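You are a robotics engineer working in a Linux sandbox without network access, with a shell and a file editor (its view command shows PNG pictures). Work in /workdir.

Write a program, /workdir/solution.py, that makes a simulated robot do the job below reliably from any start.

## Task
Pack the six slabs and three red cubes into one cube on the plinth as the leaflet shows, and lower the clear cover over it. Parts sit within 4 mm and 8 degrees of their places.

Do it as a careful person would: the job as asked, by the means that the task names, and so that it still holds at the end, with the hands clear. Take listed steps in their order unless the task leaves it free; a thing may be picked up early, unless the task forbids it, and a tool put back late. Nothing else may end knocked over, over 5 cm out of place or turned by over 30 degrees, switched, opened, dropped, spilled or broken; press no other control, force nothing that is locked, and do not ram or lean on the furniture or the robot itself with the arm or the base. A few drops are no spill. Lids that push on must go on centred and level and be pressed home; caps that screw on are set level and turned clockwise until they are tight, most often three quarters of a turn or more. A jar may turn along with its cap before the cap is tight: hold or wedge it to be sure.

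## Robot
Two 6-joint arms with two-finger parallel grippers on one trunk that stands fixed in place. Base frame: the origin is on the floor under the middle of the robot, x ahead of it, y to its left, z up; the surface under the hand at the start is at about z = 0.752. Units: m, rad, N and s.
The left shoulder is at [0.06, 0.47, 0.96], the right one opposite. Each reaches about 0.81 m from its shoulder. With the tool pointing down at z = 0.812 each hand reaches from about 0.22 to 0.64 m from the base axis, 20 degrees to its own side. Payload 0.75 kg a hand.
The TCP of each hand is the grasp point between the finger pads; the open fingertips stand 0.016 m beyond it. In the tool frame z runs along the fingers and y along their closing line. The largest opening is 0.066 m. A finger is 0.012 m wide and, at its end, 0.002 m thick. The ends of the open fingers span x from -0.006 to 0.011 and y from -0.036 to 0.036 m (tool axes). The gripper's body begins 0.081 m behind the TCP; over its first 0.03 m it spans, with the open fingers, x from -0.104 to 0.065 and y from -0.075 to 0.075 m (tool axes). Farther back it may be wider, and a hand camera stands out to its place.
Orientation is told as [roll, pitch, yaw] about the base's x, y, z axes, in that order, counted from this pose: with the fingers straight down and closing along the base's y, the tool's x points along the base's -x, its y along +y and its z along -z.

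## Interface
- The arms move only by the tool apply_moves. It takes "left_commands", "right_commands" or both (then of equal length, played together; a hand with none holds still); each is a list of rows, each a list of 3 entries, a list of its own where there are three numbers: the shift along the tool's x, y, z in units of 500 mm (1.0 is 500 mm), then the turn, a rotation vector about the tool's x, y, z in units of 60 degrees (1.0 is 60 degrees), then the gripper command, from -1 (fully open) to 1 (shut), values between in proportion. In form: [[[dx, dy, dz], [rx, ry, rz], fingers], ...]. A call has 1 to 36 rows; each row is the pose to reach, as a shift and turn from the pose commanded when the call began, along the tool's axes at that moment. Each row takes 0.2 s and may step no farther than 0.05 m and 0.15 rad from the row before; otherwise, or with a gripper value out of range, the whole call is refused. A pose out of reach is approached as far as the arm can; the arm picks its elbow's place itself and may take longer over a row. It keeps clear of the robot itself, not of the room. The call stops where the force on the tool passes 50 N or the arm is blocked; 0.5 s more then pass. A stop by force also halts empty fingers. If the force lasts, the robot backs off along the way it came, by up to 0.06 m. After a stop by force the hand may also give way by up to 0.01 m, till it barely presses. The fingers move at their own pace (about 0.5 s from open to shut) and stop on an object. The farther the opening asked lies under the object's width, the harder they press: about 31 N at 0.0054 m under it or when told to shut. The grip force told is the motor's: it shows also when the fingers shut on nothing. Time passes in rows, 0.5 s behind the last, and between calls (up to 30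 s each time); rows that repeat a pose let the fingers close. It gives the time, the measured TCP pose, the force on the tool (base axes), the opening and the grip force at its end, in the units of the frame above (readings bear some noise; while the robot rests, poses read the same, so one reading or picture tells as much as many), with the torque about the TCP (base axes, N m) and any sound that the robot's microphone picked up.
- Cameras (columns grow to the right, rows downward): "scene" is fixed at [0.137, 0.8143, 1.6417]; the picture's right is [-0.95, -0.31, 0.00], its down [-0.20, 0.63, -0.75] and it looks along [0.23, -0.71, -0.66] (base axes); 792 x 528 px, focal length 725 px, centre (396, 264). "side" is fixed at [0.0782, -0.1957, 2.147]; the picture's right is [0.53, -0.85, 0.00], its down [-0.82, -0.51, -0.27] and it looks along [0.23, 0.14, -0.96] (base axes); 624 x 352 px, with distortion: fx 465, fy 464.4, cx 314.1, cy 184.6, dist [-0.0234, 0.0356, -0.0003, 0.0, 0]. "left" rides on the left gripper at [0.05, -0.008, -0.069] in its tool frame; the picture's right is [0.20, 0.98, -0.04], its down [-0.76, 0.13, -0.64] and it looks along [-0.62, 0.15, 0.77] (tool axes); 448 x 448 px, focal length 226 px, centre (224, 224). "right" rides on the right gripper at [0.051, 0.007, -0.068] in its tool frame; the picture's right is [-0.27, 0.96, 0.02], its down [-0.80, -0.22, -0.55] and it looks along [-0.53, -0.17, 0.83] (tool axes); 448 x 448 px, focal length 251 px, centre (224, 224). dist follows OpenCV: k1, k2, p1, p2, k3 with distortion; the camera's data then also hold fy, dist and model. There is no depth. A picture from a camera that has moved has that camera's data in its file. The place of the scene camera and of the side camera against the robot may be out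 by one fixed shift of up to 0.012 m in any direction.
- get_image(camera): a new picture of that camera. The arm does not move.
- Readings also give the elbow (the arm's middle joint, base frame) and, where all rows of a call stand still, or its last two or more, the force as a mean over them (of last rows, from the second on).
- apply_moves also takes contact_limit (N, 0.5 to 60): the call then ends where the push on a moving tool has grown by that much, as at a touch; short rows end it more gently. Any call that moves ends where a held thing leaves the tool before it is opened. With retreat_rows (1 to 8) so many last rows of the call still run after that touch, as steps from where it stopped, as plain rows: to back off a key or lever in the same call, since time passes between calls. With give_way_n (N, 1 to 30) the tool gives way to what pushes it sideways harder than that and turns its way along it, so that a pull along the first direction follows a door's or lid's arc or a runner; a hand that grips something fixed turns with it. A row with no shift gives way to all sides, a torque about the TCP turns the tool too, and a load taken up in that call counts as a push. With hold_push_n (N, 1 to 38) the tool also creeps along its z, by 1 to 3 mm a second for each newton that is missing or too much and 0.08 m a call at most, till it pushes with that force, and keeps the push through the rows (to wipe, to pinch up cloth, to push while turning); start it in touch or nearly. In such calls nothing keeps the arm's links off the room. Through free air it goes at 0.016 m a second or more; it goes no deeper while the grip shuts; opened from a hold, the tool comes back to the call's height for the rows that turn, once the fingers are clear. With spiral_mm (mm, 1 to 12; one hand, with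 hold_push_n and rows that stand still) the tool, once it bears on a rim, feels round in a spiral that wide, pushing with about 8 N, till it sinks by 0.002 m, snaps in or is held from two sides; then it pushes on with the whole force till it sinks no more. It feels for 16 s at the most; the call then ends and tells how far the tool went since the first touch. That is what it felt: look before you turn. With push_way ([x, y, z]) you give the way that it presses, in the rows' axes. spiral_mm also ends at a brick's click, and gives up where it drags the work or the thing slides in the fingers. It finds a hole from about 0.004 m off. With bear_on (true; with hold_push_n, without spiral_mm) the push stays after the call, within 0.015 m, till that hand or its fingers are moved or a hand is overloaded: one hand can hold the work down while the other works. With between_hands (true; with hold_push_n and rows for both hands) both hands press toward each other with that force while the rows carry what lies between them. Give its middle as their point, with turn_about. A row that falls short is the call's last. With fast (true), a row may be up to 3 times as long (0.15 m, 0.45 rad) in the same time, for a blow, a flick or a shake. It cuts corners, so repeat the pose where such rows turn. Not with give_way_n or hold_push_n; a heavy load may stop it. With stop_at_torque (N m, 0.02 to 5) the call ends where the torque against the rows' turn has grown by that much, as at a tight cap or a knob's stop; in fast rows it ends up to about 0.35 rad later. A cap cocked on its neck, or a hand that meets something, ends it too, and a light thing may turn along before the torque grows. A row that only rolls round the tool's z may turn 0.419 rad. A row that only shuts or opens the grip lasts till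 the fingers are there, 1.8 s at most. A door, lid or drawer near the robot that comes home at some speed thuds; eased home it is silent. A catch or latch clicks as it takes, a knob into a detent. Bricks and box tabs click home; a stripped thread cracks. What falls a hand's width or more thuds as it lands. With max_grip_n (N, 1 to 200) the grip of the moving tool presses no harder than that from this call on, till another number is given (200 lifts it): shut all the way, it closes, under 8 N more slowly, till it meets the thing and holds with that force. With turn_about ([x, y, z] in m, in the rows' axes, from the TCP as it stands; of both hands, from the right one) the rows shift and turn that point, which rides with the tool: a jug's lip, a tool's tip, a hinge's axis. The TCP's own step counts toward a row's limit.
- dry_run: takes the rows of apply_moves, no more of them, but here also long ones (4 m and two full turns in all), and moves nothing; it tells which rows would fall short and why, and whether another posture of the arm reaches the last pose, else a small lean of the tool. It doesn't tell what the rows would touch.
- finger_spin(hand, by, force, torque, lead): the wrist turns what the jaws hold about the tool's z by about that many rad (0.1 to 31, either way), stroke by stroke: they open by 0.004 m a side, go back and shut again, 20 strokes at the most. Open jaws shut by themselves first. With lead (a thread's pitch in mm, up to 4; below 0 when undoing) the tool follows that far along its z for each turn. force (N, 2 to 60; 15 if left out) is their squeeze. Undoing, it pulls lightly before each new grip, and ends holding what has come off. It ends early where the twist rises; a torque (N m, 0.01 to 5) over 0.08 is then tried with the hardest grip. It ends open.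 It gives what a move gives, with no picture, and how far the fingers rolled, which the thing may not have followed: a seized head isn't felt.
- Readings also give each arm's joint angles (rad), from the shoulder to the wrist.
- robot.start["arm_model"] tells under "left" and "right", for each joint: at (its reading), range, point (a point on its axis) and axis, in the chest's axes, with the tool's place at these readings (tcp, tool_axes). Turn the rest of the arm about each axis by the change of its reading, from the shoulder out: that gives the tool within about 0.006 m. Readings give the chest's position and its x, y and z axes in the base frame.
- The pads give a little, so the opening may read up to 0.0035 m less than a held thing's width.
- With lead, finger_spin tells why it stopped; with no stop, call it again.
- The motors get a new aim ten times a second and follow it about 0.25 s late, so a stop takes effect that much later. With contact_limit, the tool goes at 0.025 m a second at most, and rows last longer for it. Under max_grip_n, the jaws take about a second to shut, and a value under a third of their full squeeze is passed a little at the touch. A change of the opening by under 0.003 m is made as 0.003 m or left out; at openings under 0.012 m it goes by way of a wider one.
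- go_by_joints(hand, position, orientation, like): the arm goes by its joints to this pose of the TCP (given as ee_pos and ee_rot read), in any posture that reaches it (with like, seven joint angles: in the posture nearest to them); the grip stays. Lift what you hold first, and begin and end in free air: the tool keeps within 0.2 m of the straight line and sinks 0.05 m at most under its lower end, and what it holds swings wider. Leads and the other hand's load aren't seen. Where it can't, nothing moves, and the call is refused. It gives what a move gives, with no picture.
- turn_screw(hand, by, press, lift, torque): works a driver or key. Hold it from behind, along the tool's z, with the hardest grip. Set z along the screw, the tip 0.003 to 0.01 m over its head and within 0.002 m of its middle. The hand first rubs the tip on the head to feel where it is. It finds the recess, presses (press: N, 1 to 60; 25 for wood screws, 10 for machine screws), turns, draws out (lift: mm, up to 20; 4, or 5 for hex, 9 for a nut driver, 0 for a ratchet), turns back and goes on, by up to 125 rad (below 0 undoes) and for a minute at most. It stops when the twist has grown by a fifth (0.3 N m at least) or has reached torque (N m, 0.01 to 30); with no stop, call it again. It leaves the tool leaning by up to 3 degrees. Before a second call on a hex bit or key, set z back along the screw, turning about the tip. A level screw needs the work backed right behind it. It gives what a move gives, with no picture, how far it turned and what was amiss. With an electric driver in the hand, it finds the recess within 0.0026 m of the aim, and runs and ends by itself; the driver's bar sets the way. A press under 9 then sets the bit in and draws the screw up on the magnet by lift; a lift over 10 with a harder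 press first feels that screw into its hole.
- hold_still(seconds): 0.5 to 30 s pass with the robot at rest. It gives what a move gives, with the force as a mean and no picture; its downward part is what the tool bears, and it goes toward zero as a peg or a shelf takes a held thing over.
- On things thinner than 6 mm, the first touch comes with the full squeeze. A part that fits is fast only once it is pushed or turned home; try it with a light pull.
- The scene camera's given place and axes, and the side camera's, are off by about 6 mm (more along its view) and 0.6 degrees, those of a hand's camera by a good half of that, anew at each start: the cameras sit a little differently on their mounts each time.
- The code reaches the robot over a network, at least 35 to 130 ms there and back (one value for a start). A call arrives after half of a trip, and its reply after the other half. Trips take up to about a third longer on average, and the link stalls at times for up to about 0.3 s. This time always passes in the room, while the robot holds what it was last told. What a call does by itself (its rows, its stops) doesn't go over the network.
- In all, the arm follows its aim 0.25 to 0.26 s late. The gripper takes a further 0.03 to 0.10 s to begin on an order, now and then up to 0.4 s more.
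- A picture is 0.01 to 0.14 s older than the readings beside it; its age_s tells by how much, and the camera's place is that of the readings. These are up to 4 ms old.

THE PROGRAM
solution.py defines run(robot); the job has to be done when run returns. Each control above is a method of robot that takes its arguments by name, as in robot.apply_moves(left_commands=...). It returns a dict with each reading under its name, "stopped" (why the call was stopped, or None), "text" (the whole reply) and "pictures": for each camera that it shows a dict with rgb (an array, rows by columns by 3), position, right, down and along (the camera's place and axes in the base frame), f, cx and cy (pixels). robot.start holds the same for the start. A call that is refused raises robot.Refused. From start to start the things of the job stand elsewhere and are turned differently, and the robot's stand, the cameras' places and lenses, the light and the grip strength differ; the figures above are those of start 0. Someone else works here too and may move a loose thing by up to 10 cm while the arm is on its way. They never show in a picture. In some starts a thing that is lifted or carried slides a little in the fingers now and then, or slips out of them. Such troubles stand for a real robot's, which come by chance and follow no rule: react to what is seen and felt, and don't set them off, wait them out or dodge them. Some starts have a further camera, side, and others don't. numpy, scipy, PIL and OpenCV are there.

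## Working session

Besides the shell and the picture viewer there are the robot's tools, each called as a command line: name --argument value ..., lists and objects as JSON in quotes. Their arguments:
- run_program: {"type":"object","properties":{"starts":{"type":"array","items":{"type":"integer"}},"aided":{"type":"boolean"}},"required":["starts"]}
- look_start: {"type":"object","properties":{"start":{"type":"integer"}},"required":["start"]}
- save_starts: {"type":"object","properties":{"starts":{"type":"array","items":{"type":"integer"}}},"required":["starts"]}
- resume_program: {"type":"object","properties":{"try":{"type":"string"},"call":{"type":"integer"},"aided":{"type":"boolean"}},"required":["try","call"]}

Start 0 reads:
clock: 0.0
left_ee_pos: [0.3201, 0.7261, 1.056]
left_ee_rot: [-0.027, 0.028, 0.0]
left_ft_force: [-0.3, -0.7, 0.3]
left_torque: [0.0, -0.02, -0.02]
left_grip_width: 0.0661
left_finger_force: 0.1
left_joint angles: [-0.778, 0.044, 0.0, 1.532, 0.0, 1.604, -0.778]
left_elbow: [0.1121, 0.5208, 1.257]
right_ee_pos: [0.331, -0.1258, 1.0498]
right_ee_rot: [-0.01, 0.008, 0.002]
right_ft_force: [1.2, -0.1, -0.2]
right_torque: [-0.04, 0.01, -0.01]
right_grip_width: 0.0661
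right_finger_force: 0.0
right_joint angles: [0.904, 0.284, 0.0, 1.223, 0.002, 1.646, 0.901]
right_elbow: [0.148, -0.3591, 1.2309]
chest position: [-0.0001, 0.0, 0.96]
chest axes: [[1.0, 0.0, 0.0], [0.0, 1.0, 0.0], [0.0, 0.0, 1.0]]
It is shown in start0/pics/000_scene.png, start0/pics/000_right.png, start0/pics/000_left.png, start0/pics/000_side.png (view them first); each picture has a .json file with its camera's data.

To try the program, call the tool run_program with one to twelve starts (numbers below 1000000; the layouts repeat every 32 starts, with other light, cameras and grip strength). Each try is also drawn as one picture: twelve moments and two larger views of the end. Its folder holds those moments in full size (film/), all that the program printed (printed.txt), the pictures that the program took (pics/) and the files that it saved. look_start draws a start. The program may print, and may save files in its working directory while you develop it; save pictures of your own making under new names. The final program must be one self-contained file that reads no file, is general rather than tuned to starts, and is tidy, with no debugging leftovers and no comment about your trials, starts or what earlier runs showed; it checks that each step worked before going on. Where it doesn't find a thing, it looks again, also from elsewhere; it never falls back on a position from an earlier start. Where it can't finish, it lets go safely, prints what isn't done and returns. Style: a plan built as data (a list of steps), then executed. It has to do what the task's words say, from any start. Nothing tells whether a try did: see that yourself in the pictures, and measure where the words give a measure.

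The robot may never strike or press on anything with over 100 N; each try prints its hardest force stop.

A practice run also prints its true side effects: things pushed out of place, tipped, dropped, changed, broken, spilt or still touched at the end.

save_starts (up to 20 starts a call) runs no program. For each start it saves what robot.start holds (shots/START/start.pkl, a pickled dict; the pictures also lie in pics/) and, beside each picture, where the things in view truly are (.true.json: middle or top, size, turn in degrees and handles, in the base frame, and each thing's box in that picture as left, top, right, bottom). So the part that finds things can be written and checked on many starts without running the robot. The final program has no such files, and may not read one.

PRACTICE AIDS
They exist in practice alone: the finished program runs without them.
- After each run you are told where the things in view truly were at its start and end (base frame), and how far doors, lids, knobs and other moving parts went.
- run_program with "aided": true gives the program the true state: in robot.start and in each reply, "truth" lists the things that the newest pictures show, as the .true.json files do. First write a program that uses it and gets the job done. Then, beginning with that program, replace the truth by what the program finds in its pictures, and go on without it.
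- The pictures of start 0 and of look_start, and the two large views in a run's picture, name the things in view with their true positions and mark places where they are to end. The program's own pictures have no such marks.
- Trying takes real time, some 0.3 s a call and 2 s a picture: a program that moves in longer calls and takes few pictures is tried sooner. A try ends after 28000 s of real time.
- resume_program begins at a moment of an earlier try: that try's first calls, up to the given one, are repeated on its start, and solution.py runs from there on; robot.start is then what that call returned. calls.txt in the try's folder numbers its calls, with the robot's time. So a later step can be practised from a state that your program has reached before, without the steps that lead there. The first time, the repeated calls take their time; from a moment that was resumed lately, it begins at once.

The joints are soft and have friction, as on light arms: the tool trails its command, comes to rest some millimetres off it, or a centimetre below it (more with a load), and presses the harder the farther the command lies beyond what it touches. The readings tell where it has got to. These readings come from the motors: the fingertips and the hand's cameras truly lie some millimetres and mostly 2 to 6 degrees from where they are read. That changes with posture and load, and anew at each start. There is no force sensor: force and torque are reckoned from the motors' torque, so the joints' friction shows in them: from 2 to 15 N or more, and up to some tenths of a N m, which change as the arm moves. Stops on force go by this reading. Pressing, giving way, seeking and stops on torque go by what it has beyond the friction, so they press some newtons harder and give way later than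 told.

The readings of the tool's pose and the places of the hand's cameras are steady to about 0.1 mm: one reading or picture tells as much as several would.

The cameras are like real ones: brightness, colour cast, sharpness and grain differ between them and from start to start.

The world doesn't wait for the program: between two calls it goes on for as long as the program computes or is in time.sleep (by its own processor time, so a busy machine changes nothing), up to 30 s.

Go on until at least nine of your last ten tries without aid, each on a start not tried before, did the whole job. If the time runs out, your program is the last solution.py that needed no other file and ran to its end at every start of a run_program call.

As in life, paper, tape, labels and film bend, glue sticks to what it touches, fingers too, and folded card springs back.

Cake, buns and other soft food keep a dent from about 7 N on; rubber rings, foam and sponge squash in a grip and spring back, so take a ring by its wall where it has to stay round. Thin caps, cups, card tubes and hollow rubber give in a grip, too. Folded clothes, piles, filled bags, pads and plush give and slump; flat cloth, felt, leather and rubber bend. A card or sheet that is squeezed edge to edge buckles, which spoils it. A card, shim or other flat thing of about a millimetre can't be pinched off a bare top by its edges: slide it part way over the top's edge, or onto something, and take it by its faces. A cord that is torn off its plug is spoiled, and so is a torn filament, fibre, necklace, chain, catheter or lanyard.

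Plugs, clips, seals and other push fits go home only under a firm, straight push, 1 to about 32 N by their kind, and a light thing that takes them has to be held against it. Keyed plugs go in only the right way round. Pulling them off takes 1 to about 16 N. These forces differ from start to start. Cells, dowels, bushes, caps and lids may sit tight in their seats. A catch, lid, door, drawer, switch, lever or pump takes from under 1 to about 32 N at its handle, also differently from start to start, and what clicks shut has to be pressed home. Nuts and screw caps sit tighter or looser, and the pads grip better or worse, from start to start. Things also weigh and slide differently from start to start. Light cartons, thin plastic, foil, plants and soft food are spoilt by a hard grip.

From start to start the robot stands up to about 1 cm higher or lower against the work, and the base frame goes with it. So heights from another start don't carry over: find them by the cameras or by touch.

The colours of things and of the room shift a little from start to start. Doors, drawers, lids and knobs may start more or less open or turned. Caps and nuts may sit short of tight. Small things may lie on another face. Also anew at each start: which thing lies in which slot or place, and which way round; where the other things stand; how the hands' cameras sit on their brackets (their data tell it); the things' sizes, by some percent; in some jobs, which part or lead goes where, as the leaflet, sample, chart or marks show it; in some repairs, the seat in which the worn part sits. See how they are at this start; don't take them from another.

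```bash
cd /workdir; ls -la . start0 start0/pics; cat start0/pics/*.json; nproc; free -g; python3 -c "import cv2, scipy, numpy; print(cv2.__version__, scipy.__version__, numpy.__version__)"; python3 --version
```

```text
.:
total 16
drwxr-xr-x  4 agent agent 4096 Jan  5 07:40 .
drwxr-xr-x 22 root  root  4096 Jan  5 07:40 ..
drwxr-xr-x  2 agent agent 4096 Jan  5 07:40 pics
drwxr-xr-x  3 agent agent 4096 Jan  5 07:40 start0

start0:
total 12
drwxr-xr-x 3 agent agent 4096 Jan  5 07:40 .
drwxr-xr-x 4 agent agent 4096 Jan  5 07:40 ..
drwxr-xr-x 2 agent agent 4096 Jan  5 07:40 pics

start0/pics:
total 1636
drwxr-xr-x 2 agent agent   4096 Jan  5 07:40 .
drwxr-xr-x 3 agent agent   4096 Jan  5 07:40 ..
-rw-r--r-- 1 agent agent    196 Jan  1  1970 000_left.json
-rw-r--r-- 1 agent agent 290671 Jan  1  1970 000_left.png
-rw-r--r-- 1 agent agent    200 Jan  1  1970 000_right.json
-rw-r--r-- 1 agent agent 286247 Jan  1  1970 000_right.png
-rw-r--r-- 1 agent agent    198 Jan  1  1970 000_scene.json
-rw-r--r-- 1 agent agent 679989 Jan  1  1970 000_scene.png
-rw-r--r-- 1 agent agent    272 Jan  1  1970 000_side.json
-rw-r--r-- 1 agent agent 386437 Jan  1  1970 000_side.png
{"position": [0.272, 0.7199, 1.1267], "right": [-0.196, 0.9805, 0.0172], "down": [0.7743, 0.1439, 0.6162], "along": [0.6016, 0.1342, -0.7874], "f": 225.8, "cx": 224.0, "cy": 224.0, "age_s": 0.106}{"position": [0.2803, -0.1185, 1.1192], "right": [0.2728, 0.9616, -0.0305], "down": [0.8084, -0.212, 0.5491], "along": [0.5215, -0.1744, -0.8352], "f": 250.9, "cx": 224.0, "cy": 224.0, "age_s": 0.116}{"position": [0.137, 0.8143, 1.6417], "right": [-0.9515, -0.3075, 0.0], "down": [-0.2034, 0.6295, -0.7499], "along": [0.2306, -0.7136, -0.6615], "f": 725.3, "cx": 396.0, "cy": 264.0, "age_s": 0.101}{"position": [0.0782, -0.1957,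 2.147], "right": [0.5273, -0.8497, 0.0], "down": [-0.8192, -0.5083, -0.2656], "along": [0.2257, 0.14, -0.9641], "f": 465.0, "cx": 314.1, "cy": 184.6, "fy": 464.4, "dist": [-0.0234, 0.0356, -0.0003, 0.0, 0], "model": "radial", "age_s": 0.105}2
               total        used        free      shared  buff/cache   available
Mem:               3           0           3           0           0           3
Swap:              0           0           0
4.12.0 1.16.1 2.3.5
Python 3.13.15
```

View /workdir/start0/pics/000_scene.png

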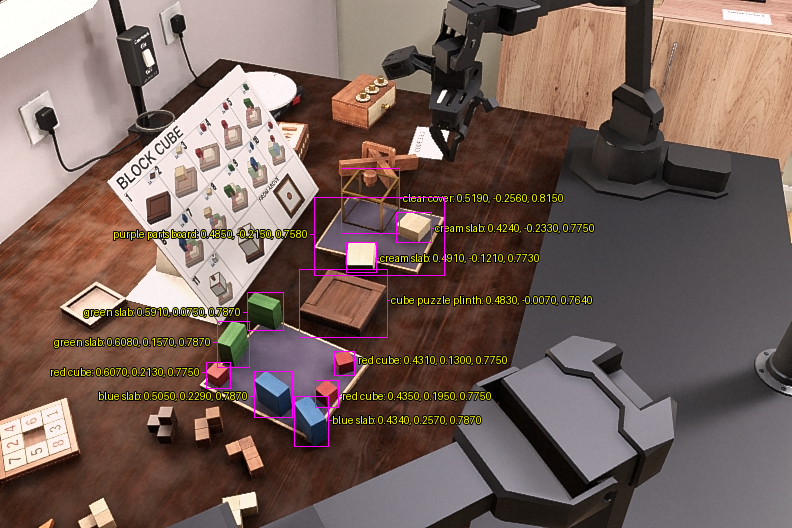

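View /workdir/start0/pics/000_right.png

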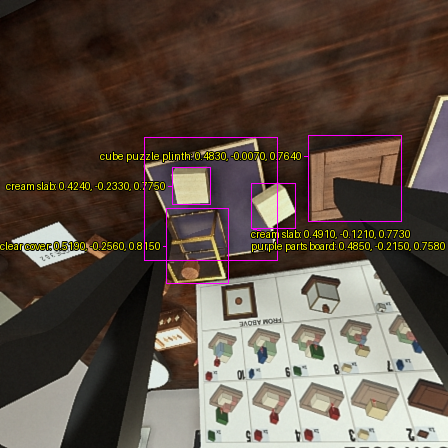

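View /workdir/start0/pics/000_left.png

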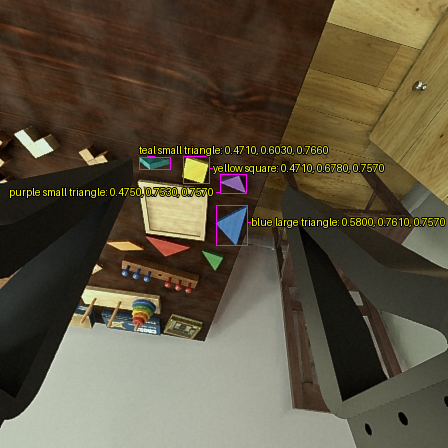

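View /workdir/start0/pics/000_side.png

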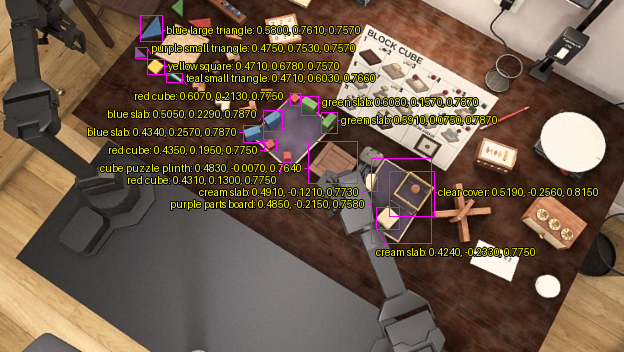

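save_starts --starts '[0,1,2,3,4,5,6,7,8,9,10,11,12,13,14,15]'

```text
shots/0: start.pkl, pics/000_scene.true.json, pics/000_right.true.json, pics/000_left.true.json, pics/000_side.true.json
shots/1: start.pkl, pics/000_scene.true.json, pics/000_right.true.json, pics/000_left.true.json, pics/000_side.true.json
shots/2: start.pkl, pics/000_scene.true.json, pics/000_right.true.json, pics/000_left.true.json, pics/000_side.true.json
shots/3: start.pkl, pics/000_scene.true.json, pics/000_right.true.json, pics/000_left.true.json, pics/000_side.true.json
shots/4: start.pkl, pics/000_scene.true.json, pics/000_right.true.json, pics/000_left.true.json, pics/000_side.true.json
shots/5: start.pkl, pics/000_scene.true.json, pics/000_right.true.json, pics/000_left.true.json, pics/000_side.true.json
shots/6: start.pkl, 
shots/7: start.pkl, pics/000_scene.true.json, pics/000_right.true.json, pics/000_left.true.json, pics/000_side.true.json
shots/8: start.pkl, 
shots/9: start.pkl, pics/000_scene.true.json, pics/000_right.true.json, pics/000_left.true.json, pics/000_side.true.json
shots/10: start.pkl, pics/000_scene.true.json, pics/000_right.true.json, pics/000_left.true.json, pics/000_side.true.json
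shots/11: start.pkl, pics/000_scene.true.json, pics/000_right.true.json, pics/000_left.true.json, pics/000_side.true.json
shots/12: start.pkl, pics/000_scene.true.json, pics/000_right.true.json, pics/000_left.true.json, pics/000_side.true.json
shots/13: start.pkl, 
shots/14: start.pkl, pics/000_scene.true.json, pics/000_right.true.json, pics/000_left.true.json, pics/000_side.true.json
shots/15: start.pkl, 
```

look_start --start 1

```text
clock: 0.0
left_ee_pos: [0.3262, 0.1389, 1.0558]
left_ee_rot: [0.012, 0.007, 0.0]
left_ft_force: [0.7, 0.2, 0.6]
left_torque: [-0.01, 0.0, 0.03]
left_grip_width: 0.066
left_finger_force: 0.1
left_joint angles: [0.894, 0.236, 0.0, 1.274, -0.002, 1.646, 0.894]
left_elbow: [0.1401, 0.3701, 1.2379]
right_ee_pos: [0.3773, -0.1805, 0.9918]
right_ee_rot: [-0.009, 0.007, 0.0]
right_ft_force: [-0.3, -1.0, 0.4]
right_torque: [0.02, -0.05, -0.01]
right_grip_width: 0.066
right_finger_force: 0.0
right_joint angles: [0.74, 0.262, 0.0, 1.452, -0.002, 1.44, 0.74]
right_elbow: [0.1599, -0.3792, 1.2341]
chest position: [-0.0, -0.0, 0.96]
chest axes: [[1.0, -0.0004, 0.0], [0.0004, 1.0, 0.0], [0.0, 0.0, 1.0]]
pictures: runs/002_start1/pics/000_scene.png, runs/002_start1/pics/000_right.png, runs/002_start1/pics/000_left.png, runs/002_start1/pics/000_side.png
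```

```bash
cd /workdir; ls shots/0 shots/0/pics shots/6 shots/6/pics; cat shots/0/pics/000_scene.true.json; echo; python3 -c "
import pickle
for s in (0,6):
  d=pickle.load(open(f'shots/{s}/start.pkl','rb'))
  for k,v in d.items():
    if k=='pictures':
        for c,p in v.items(): print(c,{a:(b.shape if a=='rgb' else b) for a,b in p.items()})
    else: print(k,v)
"
```

```text
shots/0:
pics
start.pkl

shots/0/pics:
000_left.json
000_left.png
000_left.true.json
000_right.json
000_right.png
000_right.true.json
000_scene.json
000_scene.png
000_scene.true.json
000_side.json
000_side.png
000_side.true.json

shots/6:
pics
start.pkl

shots/6/pics:
000_left.json
000_left.png
000_right.json
000_right.png
000_scene.json
000_scene.png
000_side.json
000_side.png
{"time_s": 0.0, "things": [{"name": "cube puzzle plinth", "centre": [0.483, -0.007, 0.764], "size": [0.113, 0.113, 0.025], "yaw": -95.0, "tilt": 0, "foot_top_z": [0.752, 0.777], "box": [299, 269, 387, 337]}, {"name": "cream slab", "centre": [0.491, -0.121, 0.773], "size": [0.049, 0.049, 0.025], "yaw": -77.0, "tilt": 19, "foot_top_z": [0.752, 0.794], "box": [346, 242, 376, 272]}, {"name": "red cube", "centre": [0.435, 0.195, 0.775], "size": [0.024, 0.024, 0.025], "yaw": 65.0, "tilt": 0, "foot_top_z": [0.763, 0.787], "box": [315, 380, 338, 407]}, {"name": "red cube", "centre": [0.431, 0.13, 0.775], "size": [0.024, 0.024, 0.025], "yaw": -50.0, "tilt": 0, "foot_top_z": [0.763, 0.787], "box": [334, 351, 354, 375]}, {"name": "green slab", "centre": [0.608, 0.157, 0.787], "size": [0.049, 0.024, 0.049], "yaw": -92.0, "tilt": 0, "foot_top_z": [0.763, 0.812], "box": [217, 321, 249, 367]}, {"name": "blue slab", "centre": [0.505, 0.229, 0.787], "size": [0.024, 0.049, 0.049], "yaw": 69.0, "tilt": 0, "foot_top_z": [0.763, 0.812], "box":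 [254, 371, 292, 417]}, {"name": "cream slab", "centre": [0.424, -0.233, 0.775], "size": [0.049, 0.049, 0.025], "yaw": 77.0, "tilt": 0, "foot_top_z": [0.763, 0.787], "box": [396, 212, 431, 242]}, {"name": "green slab", "centre": [0.591, 0.075, 0.787], "size": [0.049, 0.024, 0.049], "yaw": 173.0, "tilt": 0, "foot_top_z": [0.763, 0.812], "box": [247, 292, 283, 330]}, {"name": "blue slab", "centre": [0.434, 0.257, 0.787], "size": [0.024, 0.049, 0.049], "yaw": 52.0, "tilt": 0, "foot_top_z": [0.763, 0.812], "box": [294, 396, 328, 446]}, {"name": "red cube", "centre": [0.607, 0.213, 0.775], "size": [0.024, 0.024, 0.025], "yaw": 166.0, "tilt": 0, "foot_top_z": [0.763, 0.787], "box": [206, 362, 230, 388]}, {"name": "clear cover", "centre": [0.519, -0.256, 0.815], "size": [0.085, 0.085, 0.103], "yaw": 85.0, "tilt": 0, "foot_top_z": [0.763, 0.866], "box": [341, 168, 399, 233]}, {"name": "yellow square", "centre": [0.471, 0.678, 0.757], "size": [0.055, 0.055, 0.009], "yaw": -52.0, "tilt": 0, "foot_top_z": [0.752, 0.761]}, {"name": "purple small triangle", "centre": [0.475, 0.753, 0.757], "size": [0.027, 0.054, 0.009], "yaw": -12.0, "tilt": 0, "foot_top_z": [0.752, 0.761]}, {"name": "purple parts board", "centre": [0.485, -0.215, 0.758], "size": [0.173, 0.205, 0.011], "yaw": -92.0, "tilt": 0, "foot_top_z": [0.752, 0.763], "box": [314, 197, 444, 275]}, {"name": "teal small triangle", "centre": [0.471, 0.603, 0.766], "size": [0.055, 0.027, 0.009], "yaw": -82.0, "tilt": 90, "foot_top_z": [0.752, 0.78]}, {"name": "blue large triangle", "centre": [0.58, 0.761, 0.757], "size": [0.055, 0.11, 0.009], "yaw": -89.0, "tilt": 0, "foot_top_z": [0.752, 0.761]}]}
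stopped None
text clock: 0.0
left_ee_pos: [0.3201, 0.7261, 1.056]
left_ee_rot: [-0.027, 0.028, 0.0]
left_ft_force: [-0.3, -0.7, 0.3]
left_torque: [0.0, -0.02, -0.02]
left_grip_width: 0.0661
left_finger_force: 0.1
left_joint angles: [-0.778, 0.044, 0.0, 1.532, 0.0, 1.604, -0.778]
left_elbow: [0.1121, 0.5208, 1.257]
right_ee_pos: [0.331, -0.1258, 1.0498]
right_ee_rot: [-0.01, 0.008, 0.002]
right_ft_force: [1.2, -0.1, -0.2]
right_torque: [-0.04, 0.01, -0.01]
right_grip_width: 0.0661
right_finger_force: 0.0
right_joint angles: [0.904, 0.284, 0.0, 1.223, 0.002, 1.646, 0.901]
right_elbow: [0.148, -0.3591, 1.2309]
chest position: [-0.0001, 0.0, 0.96]
chest axes: [[1.0, 0.0, 0.0], [0.0, 1.0, 0.0], [0.0, 0.0, 1.0]]
clock 0.0
left_ee_pos [0.3201, 0.7261, 1.056]
left_ee_rot [-0.027, 0.028, 0.0]
left_ft_force [-0.3, -0.7, 0.3]
left_torque [0.0, -0.02, -0.02]
left_grip_width 0.0661
left_finger_force 0.1
left_joint angles [-0.778, 0.044, 0.0, 1.532, 0.0, 1.604, -0.778]
left_elbow [0.1121, 0.5208, 1.257]
right_ee_pos [0.331, -0.1258, 1.0498]
right_ee_rot [-0.01, 0.008, 0.002]
right_ft_force [1.2, -0.1, -0.2]
right_torque [-0.04, 0.01, -0.01]
right_grip_width 0.0661
right_finger_force 0.0
right_joint angles [0.904, 0.284, 0.0, 1.223, 0.002, 1.646, 0.901]
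right_elbow [0.148, -0.3591, 1.2309]
chest position [-0.0001, 0.0, 0.96]
chest axes [[1.0, 0.0, 0.0], [0.0, 1.0, 0.0], [0.0, 0.0, 1.0]]
scene {'position': array([0.137 , 0.8143, 1.6417]), 'right': array([-0.9515, -0.3075,  0.    ]), 'down': array([-0.2034,  0.6295, -0.7499]), 'along': array([ 0.2306, -0.7136, -0.6615]), 'f': 725.3, 'cx': 396.0, 'cy': 264.0, 'age_s': 0.101, 'rgb': (528, 792, 3)}
right {'position': array([ 0.2803, -0.1185,  1.1192]), 'right': array([ 0.2728,  0.9616, -0.0305]), 'down': array([ 0.8084, -0.212 ,  0.5491]), 'along': array([ 0.5215, -0.1744, -0.8352]), 'f': 250.9, 'cx': 224.0, 'cy': 224.0, 'age_s': 0.116, 'rgb': (448, 448, 3)}
left {'position': array([0.272 , 0.7199, 1.1267]), 'right': array([-0.196 ,  0.9805,  0.0172]), 'down': array([0.7743, 0.1439, 0.6162]), 'along': array([ 0.6016,  0.1342, -0.7874]), 'f': 225.8, 'cx': 224.0, 'cy': 224.0, 'age_s': 0.106, 'rgb': (448, 448, 3)}
side {'position': array([ 0.0782, -0.1957,  2.147 ]), 'right': array([ 0.5273, -0.8497,  0.    ]), 'down': array([-0.8192, -0.5083, -0.2656]), 'along': array([ 0.2257,  0.14  , -0.9641]), 'f': 465.0, 'cx': 314.1, 'cy': 184.6, 'fy': 464.4, 'dist': array([-0.0234,  0.0356, -0.0003,  0.    ,  0.    ]), 'model': 'radial', 'age_s': 0.105, 'rgb': (352, 624, 3)}
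arm_model {'left': {'at': [-0.77789, 0.04363, 0.0, 1.53205, -0.0007, 1.60431, -0.77772], 'range': [[-3.05433, 3.05433], [-1.81514, 1.22173], [0.0, 0.0], [0.03491, 3.10669], [-3.05433, 3.05433], [-1.8326, 2.19911], [-3.05433, 3.05433]], 'point': [[0.06, 0.47, -0.048], [0.06, 0.47, 0.0], [0.06, 0.47, 0.0], [0.1117, 0.5209, 0.2971], [0.2542, 0.6613, 0.2961], [0.3254, 0.7315, 0.2956], [0.3225, 0.7287, 0.191]], 'axis': [[0.0, 0.0, -1.0], [-0.7018, 0.7124, 0.0], [0.0, 0.0, 0.0], [-0.7018, 0.7124, 0.0], [-0.7124, -0.7018, 0.005], [-0.7018, 0.7124, 0.0007], [0.0279, 0.0265, 0.9993]], 'slides': [False, False, False, False, False, False, False], 'tcp': [0.3199, 0.7262, 0.096], 'tool_axes': [[-0.9996, -0.0006, 0.0271], [-0.0013, 0.9997, -0.0264], [-0.0271, -0.0265, -0.9993]]}, 'right': {'at': [0.90321, 0.28501, 0.0, 1.224, 0.0014, 1.64654, 0.90129], 'range': [[-3.05433, 3.05433], [-1.81514, 1.22173], [0.0, 0.0], [0.03491, 3.10669], [-3.05433, 3.05433], [-1.8326, 2.19911], [-3.05433, 3.05433]], 'point': [[0.06, -0.47, -0.0481], [0.06, -0.47, 0.0], [0.06, -0.47, 0.0], [0.1476, -0.3589, 0.2712], [0.2712, -0.2021, 0.2835], [0.3329, -0.1237, 0.2897], [0.3319, -0.1248, 0.185]], 'axis': [[0.0, 0.0, 1.0], [-0.7854, 0.619, 0.0], [0.0, 0.0, 0.0], [-0.7854, 0.619, 0.0], [0.6179, 0.7839, 0.0618], [-0.7854, 0.619, 0.0014], [-0.0097, -0.01, -0.9999]], 'slides': [False, False, False, False, False, False, False], 'tcp': [0.3311, -0.1257, 0.09], 'tool_axes': [[-1.0, -0.0013, 0.0089], [-0.0014, 0.9999, -0.01], [-0.0089, -0.01, -0.9999]]}}
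stopped None
text clock: 0.0
left_ee_pos: [0.3803, 0.289, 0.9917]
left_ee_rot: [0.005, 0.012, -0.002]
left_ft_force: [0.5, 0.0, -0.9]
left_torque: [0.01, -0.04, -0.02]
left_grip_width: 0.0659
left_finger_force: 0.0
left_joint angles: [0.515, 0.059, 0.0, 1.728, 0.002, 1.367, 0.511]
left_elbow: [0.1271, 0.4319, 1.2562]
right_ee_pos: [0.3969, -0.1307, 0.9663]
right_ee_rot: [-0.01, 0.009, 0.002]
right_ft_force: [-0.6, -0.4, -0.4]
right_torque: [0.03, 0.01, 0.06]
right_grip_width: 0.0659
right_finger_force: 0.0
right_joint angles: [0.789, 0.449, 0.0, 1.253, -0.002, 1.456, 0.787]
right_elbow: [0.1889, -0.3399, 1.2051]
chest position: [0.0, -0.0002, 0.96]
chest axes: [[1.0, 0.0, 0.0], [0.0, 1.0, 0.0], [0.0, 0.0, 1.0]]
clock 0.0
left_ee_pos [0.3803, 0.289, 0.9917]
left_ee_rot [0.005, 0.012, -0.002]
left_ft_force [0.5, 0.0, -0.9]
left_torque [0.01, -0.04, -0.02]
left_grip_width 0.0659
left_finger_force 0.0
left_joint angles [0.515, 0.059, 0.0, 1.728, 0.002, 1.367, 0.511]
left_elbow [0.1271, 0.4319, 1.2562]
right_ee_pos [0.3969, -0.1307, 0.9663]
right_ee_rot [-0.01, 0.009, 0.002]
right_ft_force [-0.6, -0.4, -0.4]
right_torque [0.03, 0.01, 0.06]
right_grip_width 0.0659
right_finger_force 0.0
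right_joint angles [0.789, 0.449, 0.0, 1.253, -0.002, 1.456, 0.787]
right_elbow [0.1889, -0.3399, 1.2051]
chest position [0.0, -0.0002, 0.96]
chest axes [[1.0, 0.0, 0.0], [0.0, 1.0, 0.0], [0.0, 0.0, 1.0]]
scene {'position': array([ 0.2032, -0.6254,  1.8602]), 'right': array([ 0.9274, -0.3741,  0.    ]), 'down': array([-0.301 , -0.7462, -0.5938]), 'along': array([ 0.2221,  0.5507, -0.8046]), 'f': 725.3, 'cx': 396.0, 'cy': 264.0, 'age_s': 0.037, 'rgb': (528, 792, 3)}
right {'position': array([ 0.3488, -0.1178,  1.0359]), 'right': array([0.314 , 0.9489, 0.0327]), 'down': array([ 0.802 , -0.2835,  0.5256]), 'along': array([ 0.508 , -0.1389, -0.85  ]), 'f': 214.3, 'cx': 224.0, 'cy': 224.0, 'age_s': 0.053, 'rgb': (448, 448, 3)}
left {'position': array([0.3313, 0.2709, 1.066 ]), 'right': array([-0.2351,  0.9718,  0.0195]), 'down': array([0.8291, 0.1901, 0.5258]), 'along': array([ 0.5073,  0.1398, -0.8504]), 'f': 198.5, 'cx': 224.0, 'cy': 224.0, 'age_s': 0.03, 'rgb': (448, 448, 3)}
side {'position': array([0.1846, 0.0846, 1.7143]), 'right': array([-0.4379, -0.899 ,  0.    ]), 'down': array([-0.8572,  0.4175, -0.3014]), 'along': array([ 0.271 , -0.132 , -0.9535]), 'f': 390.3, 'cx': 299.6, 'cy': 182.7, 'fy': 391.3, 'dist': array([ 0.0043,  0.0137, -0.    ,  0.0001,  0.    ]), 'model': 'radial', 'age_s': 0.019, 'rgb': (352, 624, 3)}
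arm_model {'left': {'at': [0.51435, 0.05969, 0.0, 1.72788, 0.00192, 1.36677, 0.51068], 'range': [[-3.05433, 3.05433], [-1.81514, 1.22173], [0.0, 0.0], [0.03491, 3.10669], [-3.05433, 3.05433], [-1.8326, 2.19911], [-3.05433, 3.05433]], 'point': [[0.06, 0.47, -0.048], [0.06, 0.47, 0.0], [0.06, 0.47, 0.0], [0.1274, 0.4319, 0.2959], [0.2974, 0.3359, 0.2529], [0.3824, 0.2878, 0.2314], [0.3811, 0.2883, 0.1266]], 'axis': [[0.0, 0.0, -1.0], [0.492, 0.8706, 0.0], [0.0, 0.0, 0.0], [0.492, 0.8706, 0.0], [-0.8502, 0.4804, 0.2152], [0.4916, 0.8708, -0.0018], [0.0121, -0.0048, 0.9999]], 'slides': [False, False, False, False, False, False, False], 'tcp': [0.3801, 0.2888, 0.0316], 'tool_axes': [[-0.9999, 0.0025, 0.0114], [0.0026, 1.0, 0.0047], [-0.0114, 0.0048, -0.9999]]}, 'right': {'at': [0.78906, 0.44768, 0.0, 1.25245, -0.00105, 1.4563, 0.78662], 'range': [[-3.05433, 3.05433], [-1.81514, 1.22173], [0.0, 0.0], [0.03491, 3.10669], [-3.05433, 3.05433], [-1.8326, 2.19911], [-3.05433, 3.05433]], 'point': [[0.06, -0.47, -0.0481], [0.06, -0.47, 0.0], [0.06, -0.47, 0.0], [0.1893, -0.3397, 0.2447], [0.329, -0.199, 0.2189], [0.3989, -0.1286, 0.206], [0.3979, -0.1298, 0.1012]], 'axis': [[0.0, 0.0, 1.0], [-0.7097, 0.7045, 0.0], [0.0, 0.0, 0.0], [-0.7097, 0.7045, 0.0], [0.6986, 0.7038, -0.129], [-0.7098, 0.7044, -0.001], [-0.0098, -0.0113, -0.9999]], 'slides': [False, False, False, False, False, False, False], 'tcp': [0.397, -0.1308, 0.0062], 'tool_axes': [[-1.0, -0.0017, 0.009], [-0.0018, 0.9999, -0.0112], [-0.009, -0.0113, -0.9999]]}}
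```

View /workdir/runs/002_start1/pics/000_scene.png

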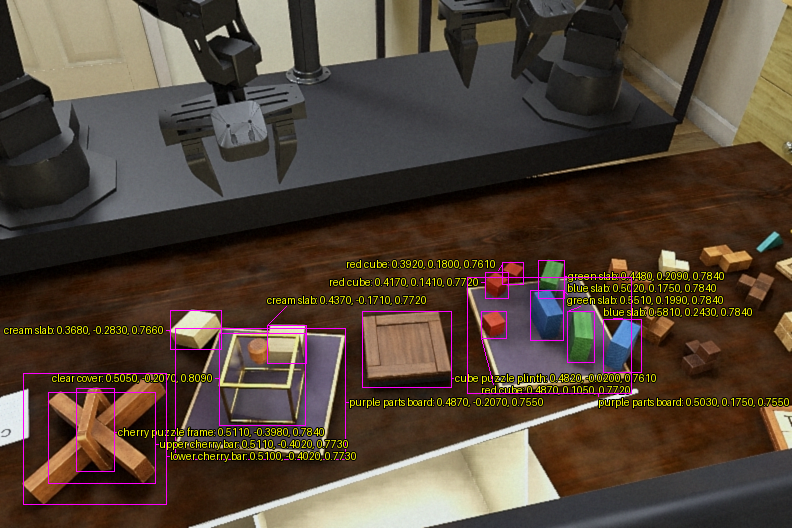

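```bash
cd /workdir; mkdir -p tmp; cat > mont.py <<'E'
import sys, cv2, numpy as np
def mont(ims, cols, out, scale=1.0):
    h=max(i.shape[0] for i in ims); w=max(i.shape[1] for i in ims)
    rows=(len(ims)+cols-1)//cols
    M=np.zeros((rows*h,cols*w,3),np.uint8)
    for k,i in enumerate(ims):
        M[(k//cols)*h:(k//cols)*h+i.shape[0],(k%cols)*w:(k%cols)*w+i.shape[1]]=i
    if scale!=1: M=cv2.resize(M,None,fx=scale,fy=scale,interpolation=cv2.INTER_AREA if scale<1 else cv2.INTER_CUBIC)
    cv2.imwrite(out,M)
if __name__=='__main__':
    out=sys.argv[1]; cols=int(sys.argv[2]); sc=float(sys.argv[3])
    ims=[]
    for f in sys.argv[4:]:
        i=cv2.imread(f); cv2.putText(i,f[-32:],(3,12),0,0.4,(0,255,255),1); ims.append(i)
    mont(ims,cols,out,sc)
E
python3 mont.py tmp/a.png 2 1 shots/{2,3,4,5}/pics/000_scene.png
python3 mont.py tmp/b.png 2 1 shots/{6,7,8,9}/pics/000_scene.png
python3 - <<'E'
import json,glob
for s in range(16):
    T={}
    for f in glob.glob(f'shots/{s}/pics/*.true.json'):
        for t in json.load(open(f))['things']:
            T[(t['name'],tuple(t['centre']))]=t
    print('---',s)
    for k in sorted(T):
        t=T[k]
        if any(w in t['name'] for w in ('slab','red cube','cover','plinth','board','leaf')):
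            print('  ',t['name'],t['centre'],t['size'],t['yaw'],t['tilt'],t['foot_top_z'],{a:b for a,b in t.items() if a not in('name','centre','size','yaw','tilt','foot_top_z','box')} or '')
E
```

```text
--- 0
   blue slab [0.434, 0.257, 0.787] [0.024, 0.049, 0.049] 52.0 0 [0.763, 0.812] 
   blue slab [0.505, 0.229, 0.787] [0.024, 0.049, 0.049] 69.0 0 [0.763, 0.812] 
   clear cover [0.519, -0.256, 0.815] [0.085, 0.085, 0.103] 85.0 0 [0.763, 0.866] 
   cream slab [0.424, -0.233, 0.775] [0.049, 0.049, 0.025] 77.0 0 [0.763, 0.787] 
   cream slab [0.491, -0.121, 0.773] [0.049, 0.049, 0.025] -77.0 19 [0.752, 0.794] 
   cube puzzle plinth [0.483, -0.007, 0.764] [0.113, 0.113, 0.025] -95.0 0 [0.752, 0.777] 
   green slab [0.591, 0.075, 0.787] [0.049, 0.024, 0.049] 173.0 0 [0.763, 0.812] 
   green slab [0.608, 0.157, 0.787] [0.049, 0.024, 0.049] -92.0 0 [0.763, 0.812] 
   purple parts board [0.485, -0.215, 0.758] [0.173, 0.205, 0.011] -92.0 0 [0.752, 0.763] 
   red cube [0.431, 0.13, 0.775] [0.024, 0.024, 0.025] -50.0 0 [0.763, 0.787] 
   red cube [0.435, 0.195, 0.775] [0.024, 0.024, 0.025] 65.0 0 [0.763, 0.787] 
   red cube [0.607, 0.213, 0.775] [0.024, 0.024, 0.025] 166.0 0 [0.763, 0.787] 
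--- 1
   blue slab [0.502, 0.175, 0.784] [0.023, 0.046, 0.046] -95.0 0 [0.76, 0.807] 
   blue slab [0.581, 0.243, 0.784] [0.023, 0.046, 0.046] -143.0 0 [0.76, 0.807] 
   clear cover [0.505, -0.207, 0.809] [0.081, 0.081, 0.098] -109.0 0 [0.76, 0.858] 
   cream slab [0.368, -0.283, 0.766] [0.046, 0.046, 0.023] 136.0 15 [0.749, 0.784] 
   cream slab [0.437, -0.171, 0.772] [0.046, 0.046, 0.023] -108.0 0 [0.76, 0.784] 
   cube puzzle plinth [0.482, -0.02, 0.761] [0.106, 0.106, 0.023] 168.0 0 [0.749, 0.772] 
   green slab [0.448, 0.209, 0.784] [0.046, 0.023, 0.046] -40.0 0 [0.76, 0.807] 
   green slab [0.551, 0.199, 0.784] [0.046, 0.023, 0.046] 154.0 0 [0.76, 0.807] 
   purple parts board [0.487, -0.207, 0.755] [0.174, 0.186, 0.011] -112.0 0 [0.749, 0.76] 
   purple parts board [0.503, 0.175, 0.755] [0.174, 0.186, 0.011] -99.0 0 [0.749, 0.76] 
   red cube [0.392, 0.18, 0.761] [0.023, 0.023, 0.023] -53.0 0 [0.749, 0.772] 
   red cube [0.417, 0.141, 0.772] [0.023, 0.023, 0.023] 27.0 0 [0.76, 0.784] 
   red cube [0.487, 0.105, 0.772] [0.023, 0.023, 0.023] -83.0 0 [0.76, 0.784] 
--- 2
   blue slab [0.452, 0.293, 0.791] [0.023, 0.047, 0.047] 157.0 0 [0.768, 0.815] 
   blue slab [0.454, 0.225, 0.791] [0.023, 0.047, 0.047] -22.0 0 [0.768, 0.815] 
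   clear cover [0.509, -0.189, 0.817] [0.082, 0.082, 0.099] -141.0 0 [0.768, 0.867] 
   cream slab [0.398, -0.078, 0.78] [0.047, 0.047, 0.024] 71.0 0 [0.768, 0.791] 
   cream slab [0.414, -0.226, 0.78] [0.047, 0.047, 0.024] -6.0 0 [0.768, 0.791] 
   cube puzzle plinth [0.392, 0.046, 0.769] [0.108, 0.108, 0.024] -13.0 0 [0.758, 0.781] 
   green slab [0.532, 0.211, 0.791] [0.047, 0.023, 0.047] 10.0 0 [0.768, 0.815] 
   green slab [0.602, 0.208, 0.791] [0.047, 0.023, 0.047] -127.0 0 [0.768, 0.815] 
   purple parts board [0.427, -0.146, 0.763] [0.174, 0.189, 0.01] -58.0 0 [0.758, 0.768] 
   purple parts board [0.514, 0.221, 0.763] [0.174, 0.189, 0.01] -99.0 0 [0.758, 0.768] 
   red cube [0.384, 0.201, 0.769] [0.023, 0.023, 0.024] 19.0 90 [0.758, 0.781] 
   red cube [0.427, 0.147, 0.78] [0.023, 0.023, 0.024] -172.0 0 [0.768, 0.791] 
   red cube [0.604, 0.28, 0.78] [0.023, 0.023, 0.024] -28.0 0 [0.768, 0.791] 
--- 3
   blue slab [0.478, 0.215, 0.777] [0.025, 0.05, 0.05] 15.0 0 [0.752, 0.802] 
   blue slab [0.561, 0.212, 0.777] [0.025, 0.05, 0.05] -119.0 0 [0.752, 0.802] 
   clear cover [0.539, -0.259, 0.805] [0.087, 0.087, 0.106] 39.0 0 [0.752, 0.858] 
   cream slab [0.406, -0.259, 0.765] [0.05, 0.05, 0.025] -58.0 0 [0.752, 0.777] 
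   cream slab [0.432, -0.18, 0.765] [0.05, 0.05, 0.025] 8.0 0 [0.752, 0.777] 
   cube puzzle plinth [0.408, -0.04, 0.754] [0.115, 0.115, 0.025] -165.0 0 [0.741, 0.766] 
   green slab [0.486, 0.16, 0.777] [0.05, 0.025, 0.05] -165.0 0 [0.752, 0.802] 
   green slab [0.582, 0.136, 0.777] [0.05, 0.025, 0.05] 151.0 0 [0.752, 0.802] 
   purple parts board [0.475, -0.223, 0.747] [0.171, 0.198, 0.011] -94.0 0 [0.741, 0.752] 
   purple parts board [0.506, 0.161, 0.747] [0.171, 0.198, 0.011] -88.0 0 [0.741, 0.752] 
   red cube [0.427, 0.2, 0.765] [0.025, 0.025, 0.025] 101.0 0 [0.752, 0.777] 
   red cube [0.469, 0.046, 0.754] [0.025, 0.025, 0.025] 148.0 90 [0.741, 0.766] 
   red cube [0.526, 0.119, 0.765] [0.025, 0.025, 0.025] -152.0 0 [0.752, 0.777] 
--- 4
   blue slab [0.415, 0.254, 0.777] [0.023, 0.046, 0.047] -3.0 0 [0.754, 0.8] 
   blue slab [0.509, 0.261, 0.777] [0.023, 0.046, 0.047] -170.0 0 [0.754, 0.8] 
   clear cover [0.566, -0.164, 0.803] [0.081, 0.081, 0.098] 97.0 0 [0.754, 0.852] 
   cream slab [0.422, -0.088, 0.765] [0.046, 0.046, 0.023] 50.0 0 [0.754, 0.777] 
   cream slab [0.467, -0.157, 0.765] [0.046, 0.046, 0.023] -117.0 0 [0.754, 0.777] 
   cube puzzle plinth [0.454, 0.068, 0.755] [0.107, 0.107, 0.023] 67.0 0 [0.743, 0.767] 
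   green slab [0.595, 0.271, 0.777] [0.046, 0.023, 0.047] 105.0 0 [0.754, 0.8] 
   green slab [0.596, 0.182, 0.777] [0.046, 0.023, 0.047] -75.0 0 [0.754, 0.8] 
   purple parts board [0.51, 0.239, 0.748] [0.161, 0.205, 0.01] -103.0 0 [0.743, 0.754] 
   red cube [0.415, 0.199, 0.765] [0.023, 0.023, 0.023] -65.0 0 [0.754, 0.777] 
   red cube [0.492, 0.312, 0.765] [0.023, 0.023, 0.023] 74.0 0 [0.754, 0.777] 
   red cube [0.553, 0.284, 0.765] [0.023, 0.023, 0.023] 8.0 0 [0.754, 0.777] 
--- 5
   blue slab [0.451, 0.123, 0.777] [0.022, 0.045, 0.045] 5.0 0 [0.755, 0.8] 
   blue slab [0.455, 0.183, 0.777] [0.022, 0.045, 0.045] -67.0 0 [0.755, 0.8] 
   clear cover [0.511, -0.191, 0.803] [0.079, 0.079, 0.096] 124.0 0 [0.755, 0.85] 
   cream slab [0.387, -0.29, 0.766] [0.045, 0.045, 0.023] 117.0 0 [0.755, 0.777] 
   cream slab [0.387, -0.199, 0.766] [0.045, 0.045, 0.023] 81.0 0 [0.755, 0.777] 
   cube puzzle plinth [0.492, -0.054, 0.755] [0.104, 0.104, 0.023] -13.0 0 [0.744, 0.766] 
   green slab [0.524, 0.042, 0.777] [0.045, 0.022, 0.045] -24.0 0 [0.755, 0.8] 
   green slab [0.553, 0.114, 0.777] [0.045, 0.022, 0.045] 53.0 0 [0.755, 0.8] 
   purple parts board [0.464, -0.238, 0.749] [0.174, 0.205, 0.011] -91.0 0 [0.744, 0.755] 
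   purple parts board [0.468, 0.116, 0.749] [0.174, 0.205, 0.011] -101.0 0 [0.744, 0.755] 
   red cube [0.369, 0.097, 0.766] [0.022, 0.022, 0.023] -58.0 0 [0.755, 0.777] 
   red cube [0.387, 0.15, 0.766] [0.022, 0.022, 0.023] -161.0 0 [0.755, 0.777] 
   red cube [0.452, 0.064, 0.766] [0.022, 0.022, 0.023] 131.0 0 [0.755, 0.777] 
--- 6
--- 7
   blue slab [0.501, 0.228, 0.78] [0.025, 0.051, 0.052] -66.0 0 [0.754, 0.806] 
   blue slab [0.595, 0.145, 0.78] [0.025, 0.051, 0.052] -179.0 0 [0.754, 0.806] 
   clear cover [0.56, -0.157, 0.808] [0.089, 0.089, 0.109] -164.0 0 [0.754, 0.863] 
   cream slab [0.425, -0.221, 0.767] [0.051, 0.051, 0.026] -26.0 0 [0.754, 0.78] 
   cream slab [0.431, -0.14, 0.767] [0.051, 0.051, 0.026] 7.0 0 [0.754, 0.78] 
   cube puzzle plinth [0.465, 0.023, 0.756] [0.118, 0.118, 0.026] -68.0 0 [0.743, 0.769] 
   green slab [0.499, 0.289, 0.78] [0.051, 0.025, 0.052] 90.0 0 [0.754, 0.806] 
   green slab [0.597, 0.279, 0.78] [0.051, 0.025, 0.052] 56.0 0 [0.754, 0.806] 
   purple parts board [0.503, 0.228, 0.748] [0.174, 0.205, 0.011] -88.0 0 [0.743, 0.754] 
   purple parts board [0.505, -0.166, 0.748] [0.174, 0.205, 0.011] -72.0 0 [0.743, 0.754] 
   red cube [0.419, 0.286, 0.767] [0.025, 0.025, 0.026] 43.0 0 [0.754, 0.78] 
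   red cube [0.449, 0.215, 0.767] [0.025, 0.025, 0.026] -66.0 0 [0.754, 0.78] 
   red cube [0.582, 0.222, 0.767] [0.025, 0.025, 0.026] 50.0 0 [0.754, 0.78] 
--- 8
--- 9
   blue slab [0.512, 0.209, 0.791] [0.023, 0.046, 0.046] -16.0 0 [0.768, 0.814] 
   blue slab [0.585, 0.13, 0.791] [0.023, 0.046, 0.046] -158.0 0 [0.768, 0.814] 
   clear cover [0.524, -0.282, 0.816] [0.08, 0.08, 0.097] -116.0 0 [0.768, 0.865] 
   cream slab [0.428, -0.304, 0.779] [0.046, 0.046, 0.023] 166.0 0 [0.768, 0.791] 
   cream slab [0.505, -0.188, 0.779] [0.046, 0.046, 0.023] -179.0 0 [0.768, 0.791] 
   cube puzzle plinth [0.492, -0.039, 0.768] [0.106, 0.106, 0.023] -86.0 0 [0.756, 0.779] 
   green slab [0.518, 0.144, 0.791] [0.046, 0.023, 0.046] -15.0 0 [0.768, 0.814] 
   green slab [0.566, 0.185, 0.791] [0.046, 0.023, 0.046] 3.0 0 [0.768, 0.814] 
   red cube [0.43, 0.176, 0.779] [0.023, 0.023, 0.023] 99.0 0 [0.768, 0.791] 
   red cube [0.462, 0.203, 0.779] [0.023, 0.023, 0.023] -68.0 0 [0.768, 0.791] 
   red cube [0.508, 0.104, 0.779] [0.023, 0.023, 0.023] 84.0 0 [0.768, 0.791] 
--- 10
   blue slab [0.538, 0.221, 0.785] [0.022, 0.045, 0.046] -145.0 0 [0.763, 0.808] 
   blue slab [0.551, 0.082, 0.785] [0.022, 0.045, 0.046] 77.0 0 [0.763, 0.808] 
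   clear cover [0.542, -0.209, 0.81] [0.079, 0.079, 0.096] -54.0 0 [0.763, 0.858] 
   cream slab [0.384, -0.24, 0.769] [0.045, 0.045, 0.023] -152.0 13 [0.751, 0.788] 
   cream slab [0.428, -0.148, 0.774] [0.045, 0.045, 0.023] -179.0 0 [0.763, 0.785] 
   cube puzzle plinth [0.442, -0.015, 0.763] [0.104, 0.104, 0.023] -48.0 0 [0.751, 0.774] 
   green slab [0.5, 0.13, 0.785] [0.045, 0.022, 0.046] 43.0 0 [0.763, 0.808] 
   green slab [0.613, 0.197, 0.785] [0.045, 0.022, 0.046] -17.0 0 [0.763, 0.808] 
   red cube [0.43, 0.175, 0.774] [0.022, 0.022, 0.023] -75.0 0 [0.763, 0.785] 
   red cube [0.461, 0.233, 0.774] [0.022, 0.022, 0.023] 138.0 0 [0.763, 0.785] 
   red cube [0.585, 0.152, 0.774] [0.022, 0.022, 0.023] 147.0 0 [0.763, 0.785] 
--- 11
   blue slab [0.587, 0.297, 0.787] [0.023, 0.046, 0.046] -25.0 0 [0.764, 0.81] 
   blue slab [0.596, 0.241, 0.787] [0.023, 0.046, 0.046] 146.0 0 [0.764, 0.81] 
   clear cover [0.548, -0.122, 0.812] [0.08, 0.08, 0.098] 164.0 0 [0.764, 0.861] 
   cream slab [0.404, -0.141, 0.775] [0.046, 0.046, 0.023] 11.0 0 [0.764, 0.787] 
   cream slab [0.494, -0.011, 0.775] [0.046, 0.046, 0.023] -13.0 0 [0.764, 0.787] 
   cube puzzle plinth [0.506, 0.101, 0.765] [0.106, 0.106, 0.023] -178.0 0 [0.753, 0.776] 
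   green slab [0.438, 0.306, 0.787] [0.046, 0.023, 0.046] -106.0 0 [0.764, 0.81] 
   green slab [0.501, 0.316, 0.787] [0.046, 0.023, 0.046] 151.0 0 [0.764, 0.81] 
   purple parts board [0.513, -0.099, 0.758] [0.165, 0.19, 0.011] -107.0 0 [0.753, 0.764] 
   purple parts board [0.514, 0.288, 0.758] [0.165, 0.19, 0.011] -104.0 0 [0.753, 0.764] 
   red cube [0.417, 0.39, 0.765] [0.023, 0.023, 0.023] 28.0 0 [0.753, 0.776] 
   red cube [0.501, 0.222, 0.775] [0.023, 0.023, 0.023] 113.0 0 [0.764, 0.787] 
   red cube [0.548, 0.328, 0.775] [0.023, 0.023, 0.023] -160.0 0 [0.764, 0.787] 
--- 12
   blue slab [0.488, 0.131, 0.776] [0.022, 0.045, 0.045] 83.0 0 [0.754, 0.799] 
   blue slab [0.509, 0.213, 0.776] [0.022, 0.045, 0.045] 17.0 0 [0.754, 0.799] 
   clear cover [0.517, -0.188, 0.801] [0.079, 0.079, 0.096] 152.0 0 [0.754, 0.849] 
   cream slab [0.367, -0.259, 0.765] [0.045, 0.045, 0.023] -120.0 0 [0.754, 0.776] 
   cream slab [0.398, -0.191, 0.765] [0.045, 0.045, 0.023] 161.0 0 [0.754, 0.776] 
   cube puzzle plinth [0.404, -0.031, 0.754] [0.104, 0.104, 0.023] 2.0 0 [0.742, 0.765] 
   green slab [0.576, 0.137, 0.776] [0.045, 0.022, 0.045] -160.0 0 [0.754, 0.799] 
   green slab [0.6, 0.206, 0.776] [0.045, 0.022, 0.045] -66.0 0 [0.754, 0.799] 
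   purple parts board [0.46, -0.226, 0.748] [0.174, 0.203, 0.011] -104.0 0 [0.742, 0.754] 
   purple parts board [0.492, 0.16, 0.748] [0.174, 0.203, 0.011] -105.0 0 [0.742, 0.754] 
   red cube [0.427, 0.198, 0.765] [0.022, 0.022, 0.023] 37.0 0 [0.754, 0.776] 
   red cube [0.436, 0.14, 0.765] [0.022, 0.022, 0.023] -80.0 0 [0.754, 0.776] 
   red cube [0.476, 0.092, 0.765] [0.022, 0.022, 0.023] 93.0 0 [0.754, 0.776] 
--- 13
--- 14
   blue slab [0.474, 0.182, 0.776] [0.025, 0.05, 0.05] 46.0 0 [0.75, 0.801] 
   blue slab [0.574, 0.2, 0.776] [0.025, 0.05, 0.05] 70.0 0 [0.75, 0.801] 
   clear cover [0.551, -0.092, 0.803] [0.087, 0.087, 0.106] -73.0 0 [0.75, 0.856] 
   cream slab [0.452, -0.122, 0.763] [0.05, 0.05, 0.025] -107.0 0 [0.75, 0.776] 
   cream slab [0.509, -0.205, 0.763] [0.05, 0.05, 0.025] 39.0 0 [0.75, 0.776] 
   cube puzzle plinth [0.41, 0.03, 0.753] [0.115, 0.115, 0.025] 36.0 0 [0.74, 0.765] 
   green slab [0.493, 0.28, 0.776] [0.05, 0.025, 0.05] 92.0 0 [0.75, 0.801] 
   green slab [0.533, 0.273, 0.776] [0.05, 0.025, 0.05] 91.0 0 [0.75, 0.801] 
   purple parts board [0.485, 0.232, 0.745] [0.174, 0.197, 0.01] -90.0 0 [0.74, 0.75] 
   purple parts board [0.511, -0.141, 0.745] [0.174, 0.197, 0.01] -76.0 0 [0.74, 0.75] 
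   red cube [0.369, 0.186, 0.753] [0.025, 0.025, 0.025] 67.0 0 [0.74, 0.765] 
   red cube [0.394, 0.254, 0.763] [0.025, 0.025, 0.025] 49.0 0 [0.75, 0.776] 
   red cube [0.535, 0.161, 0.763] [0.025, 0.025, 0.025] 97.0 0 [0.75, 0.776] 
--- 15
```

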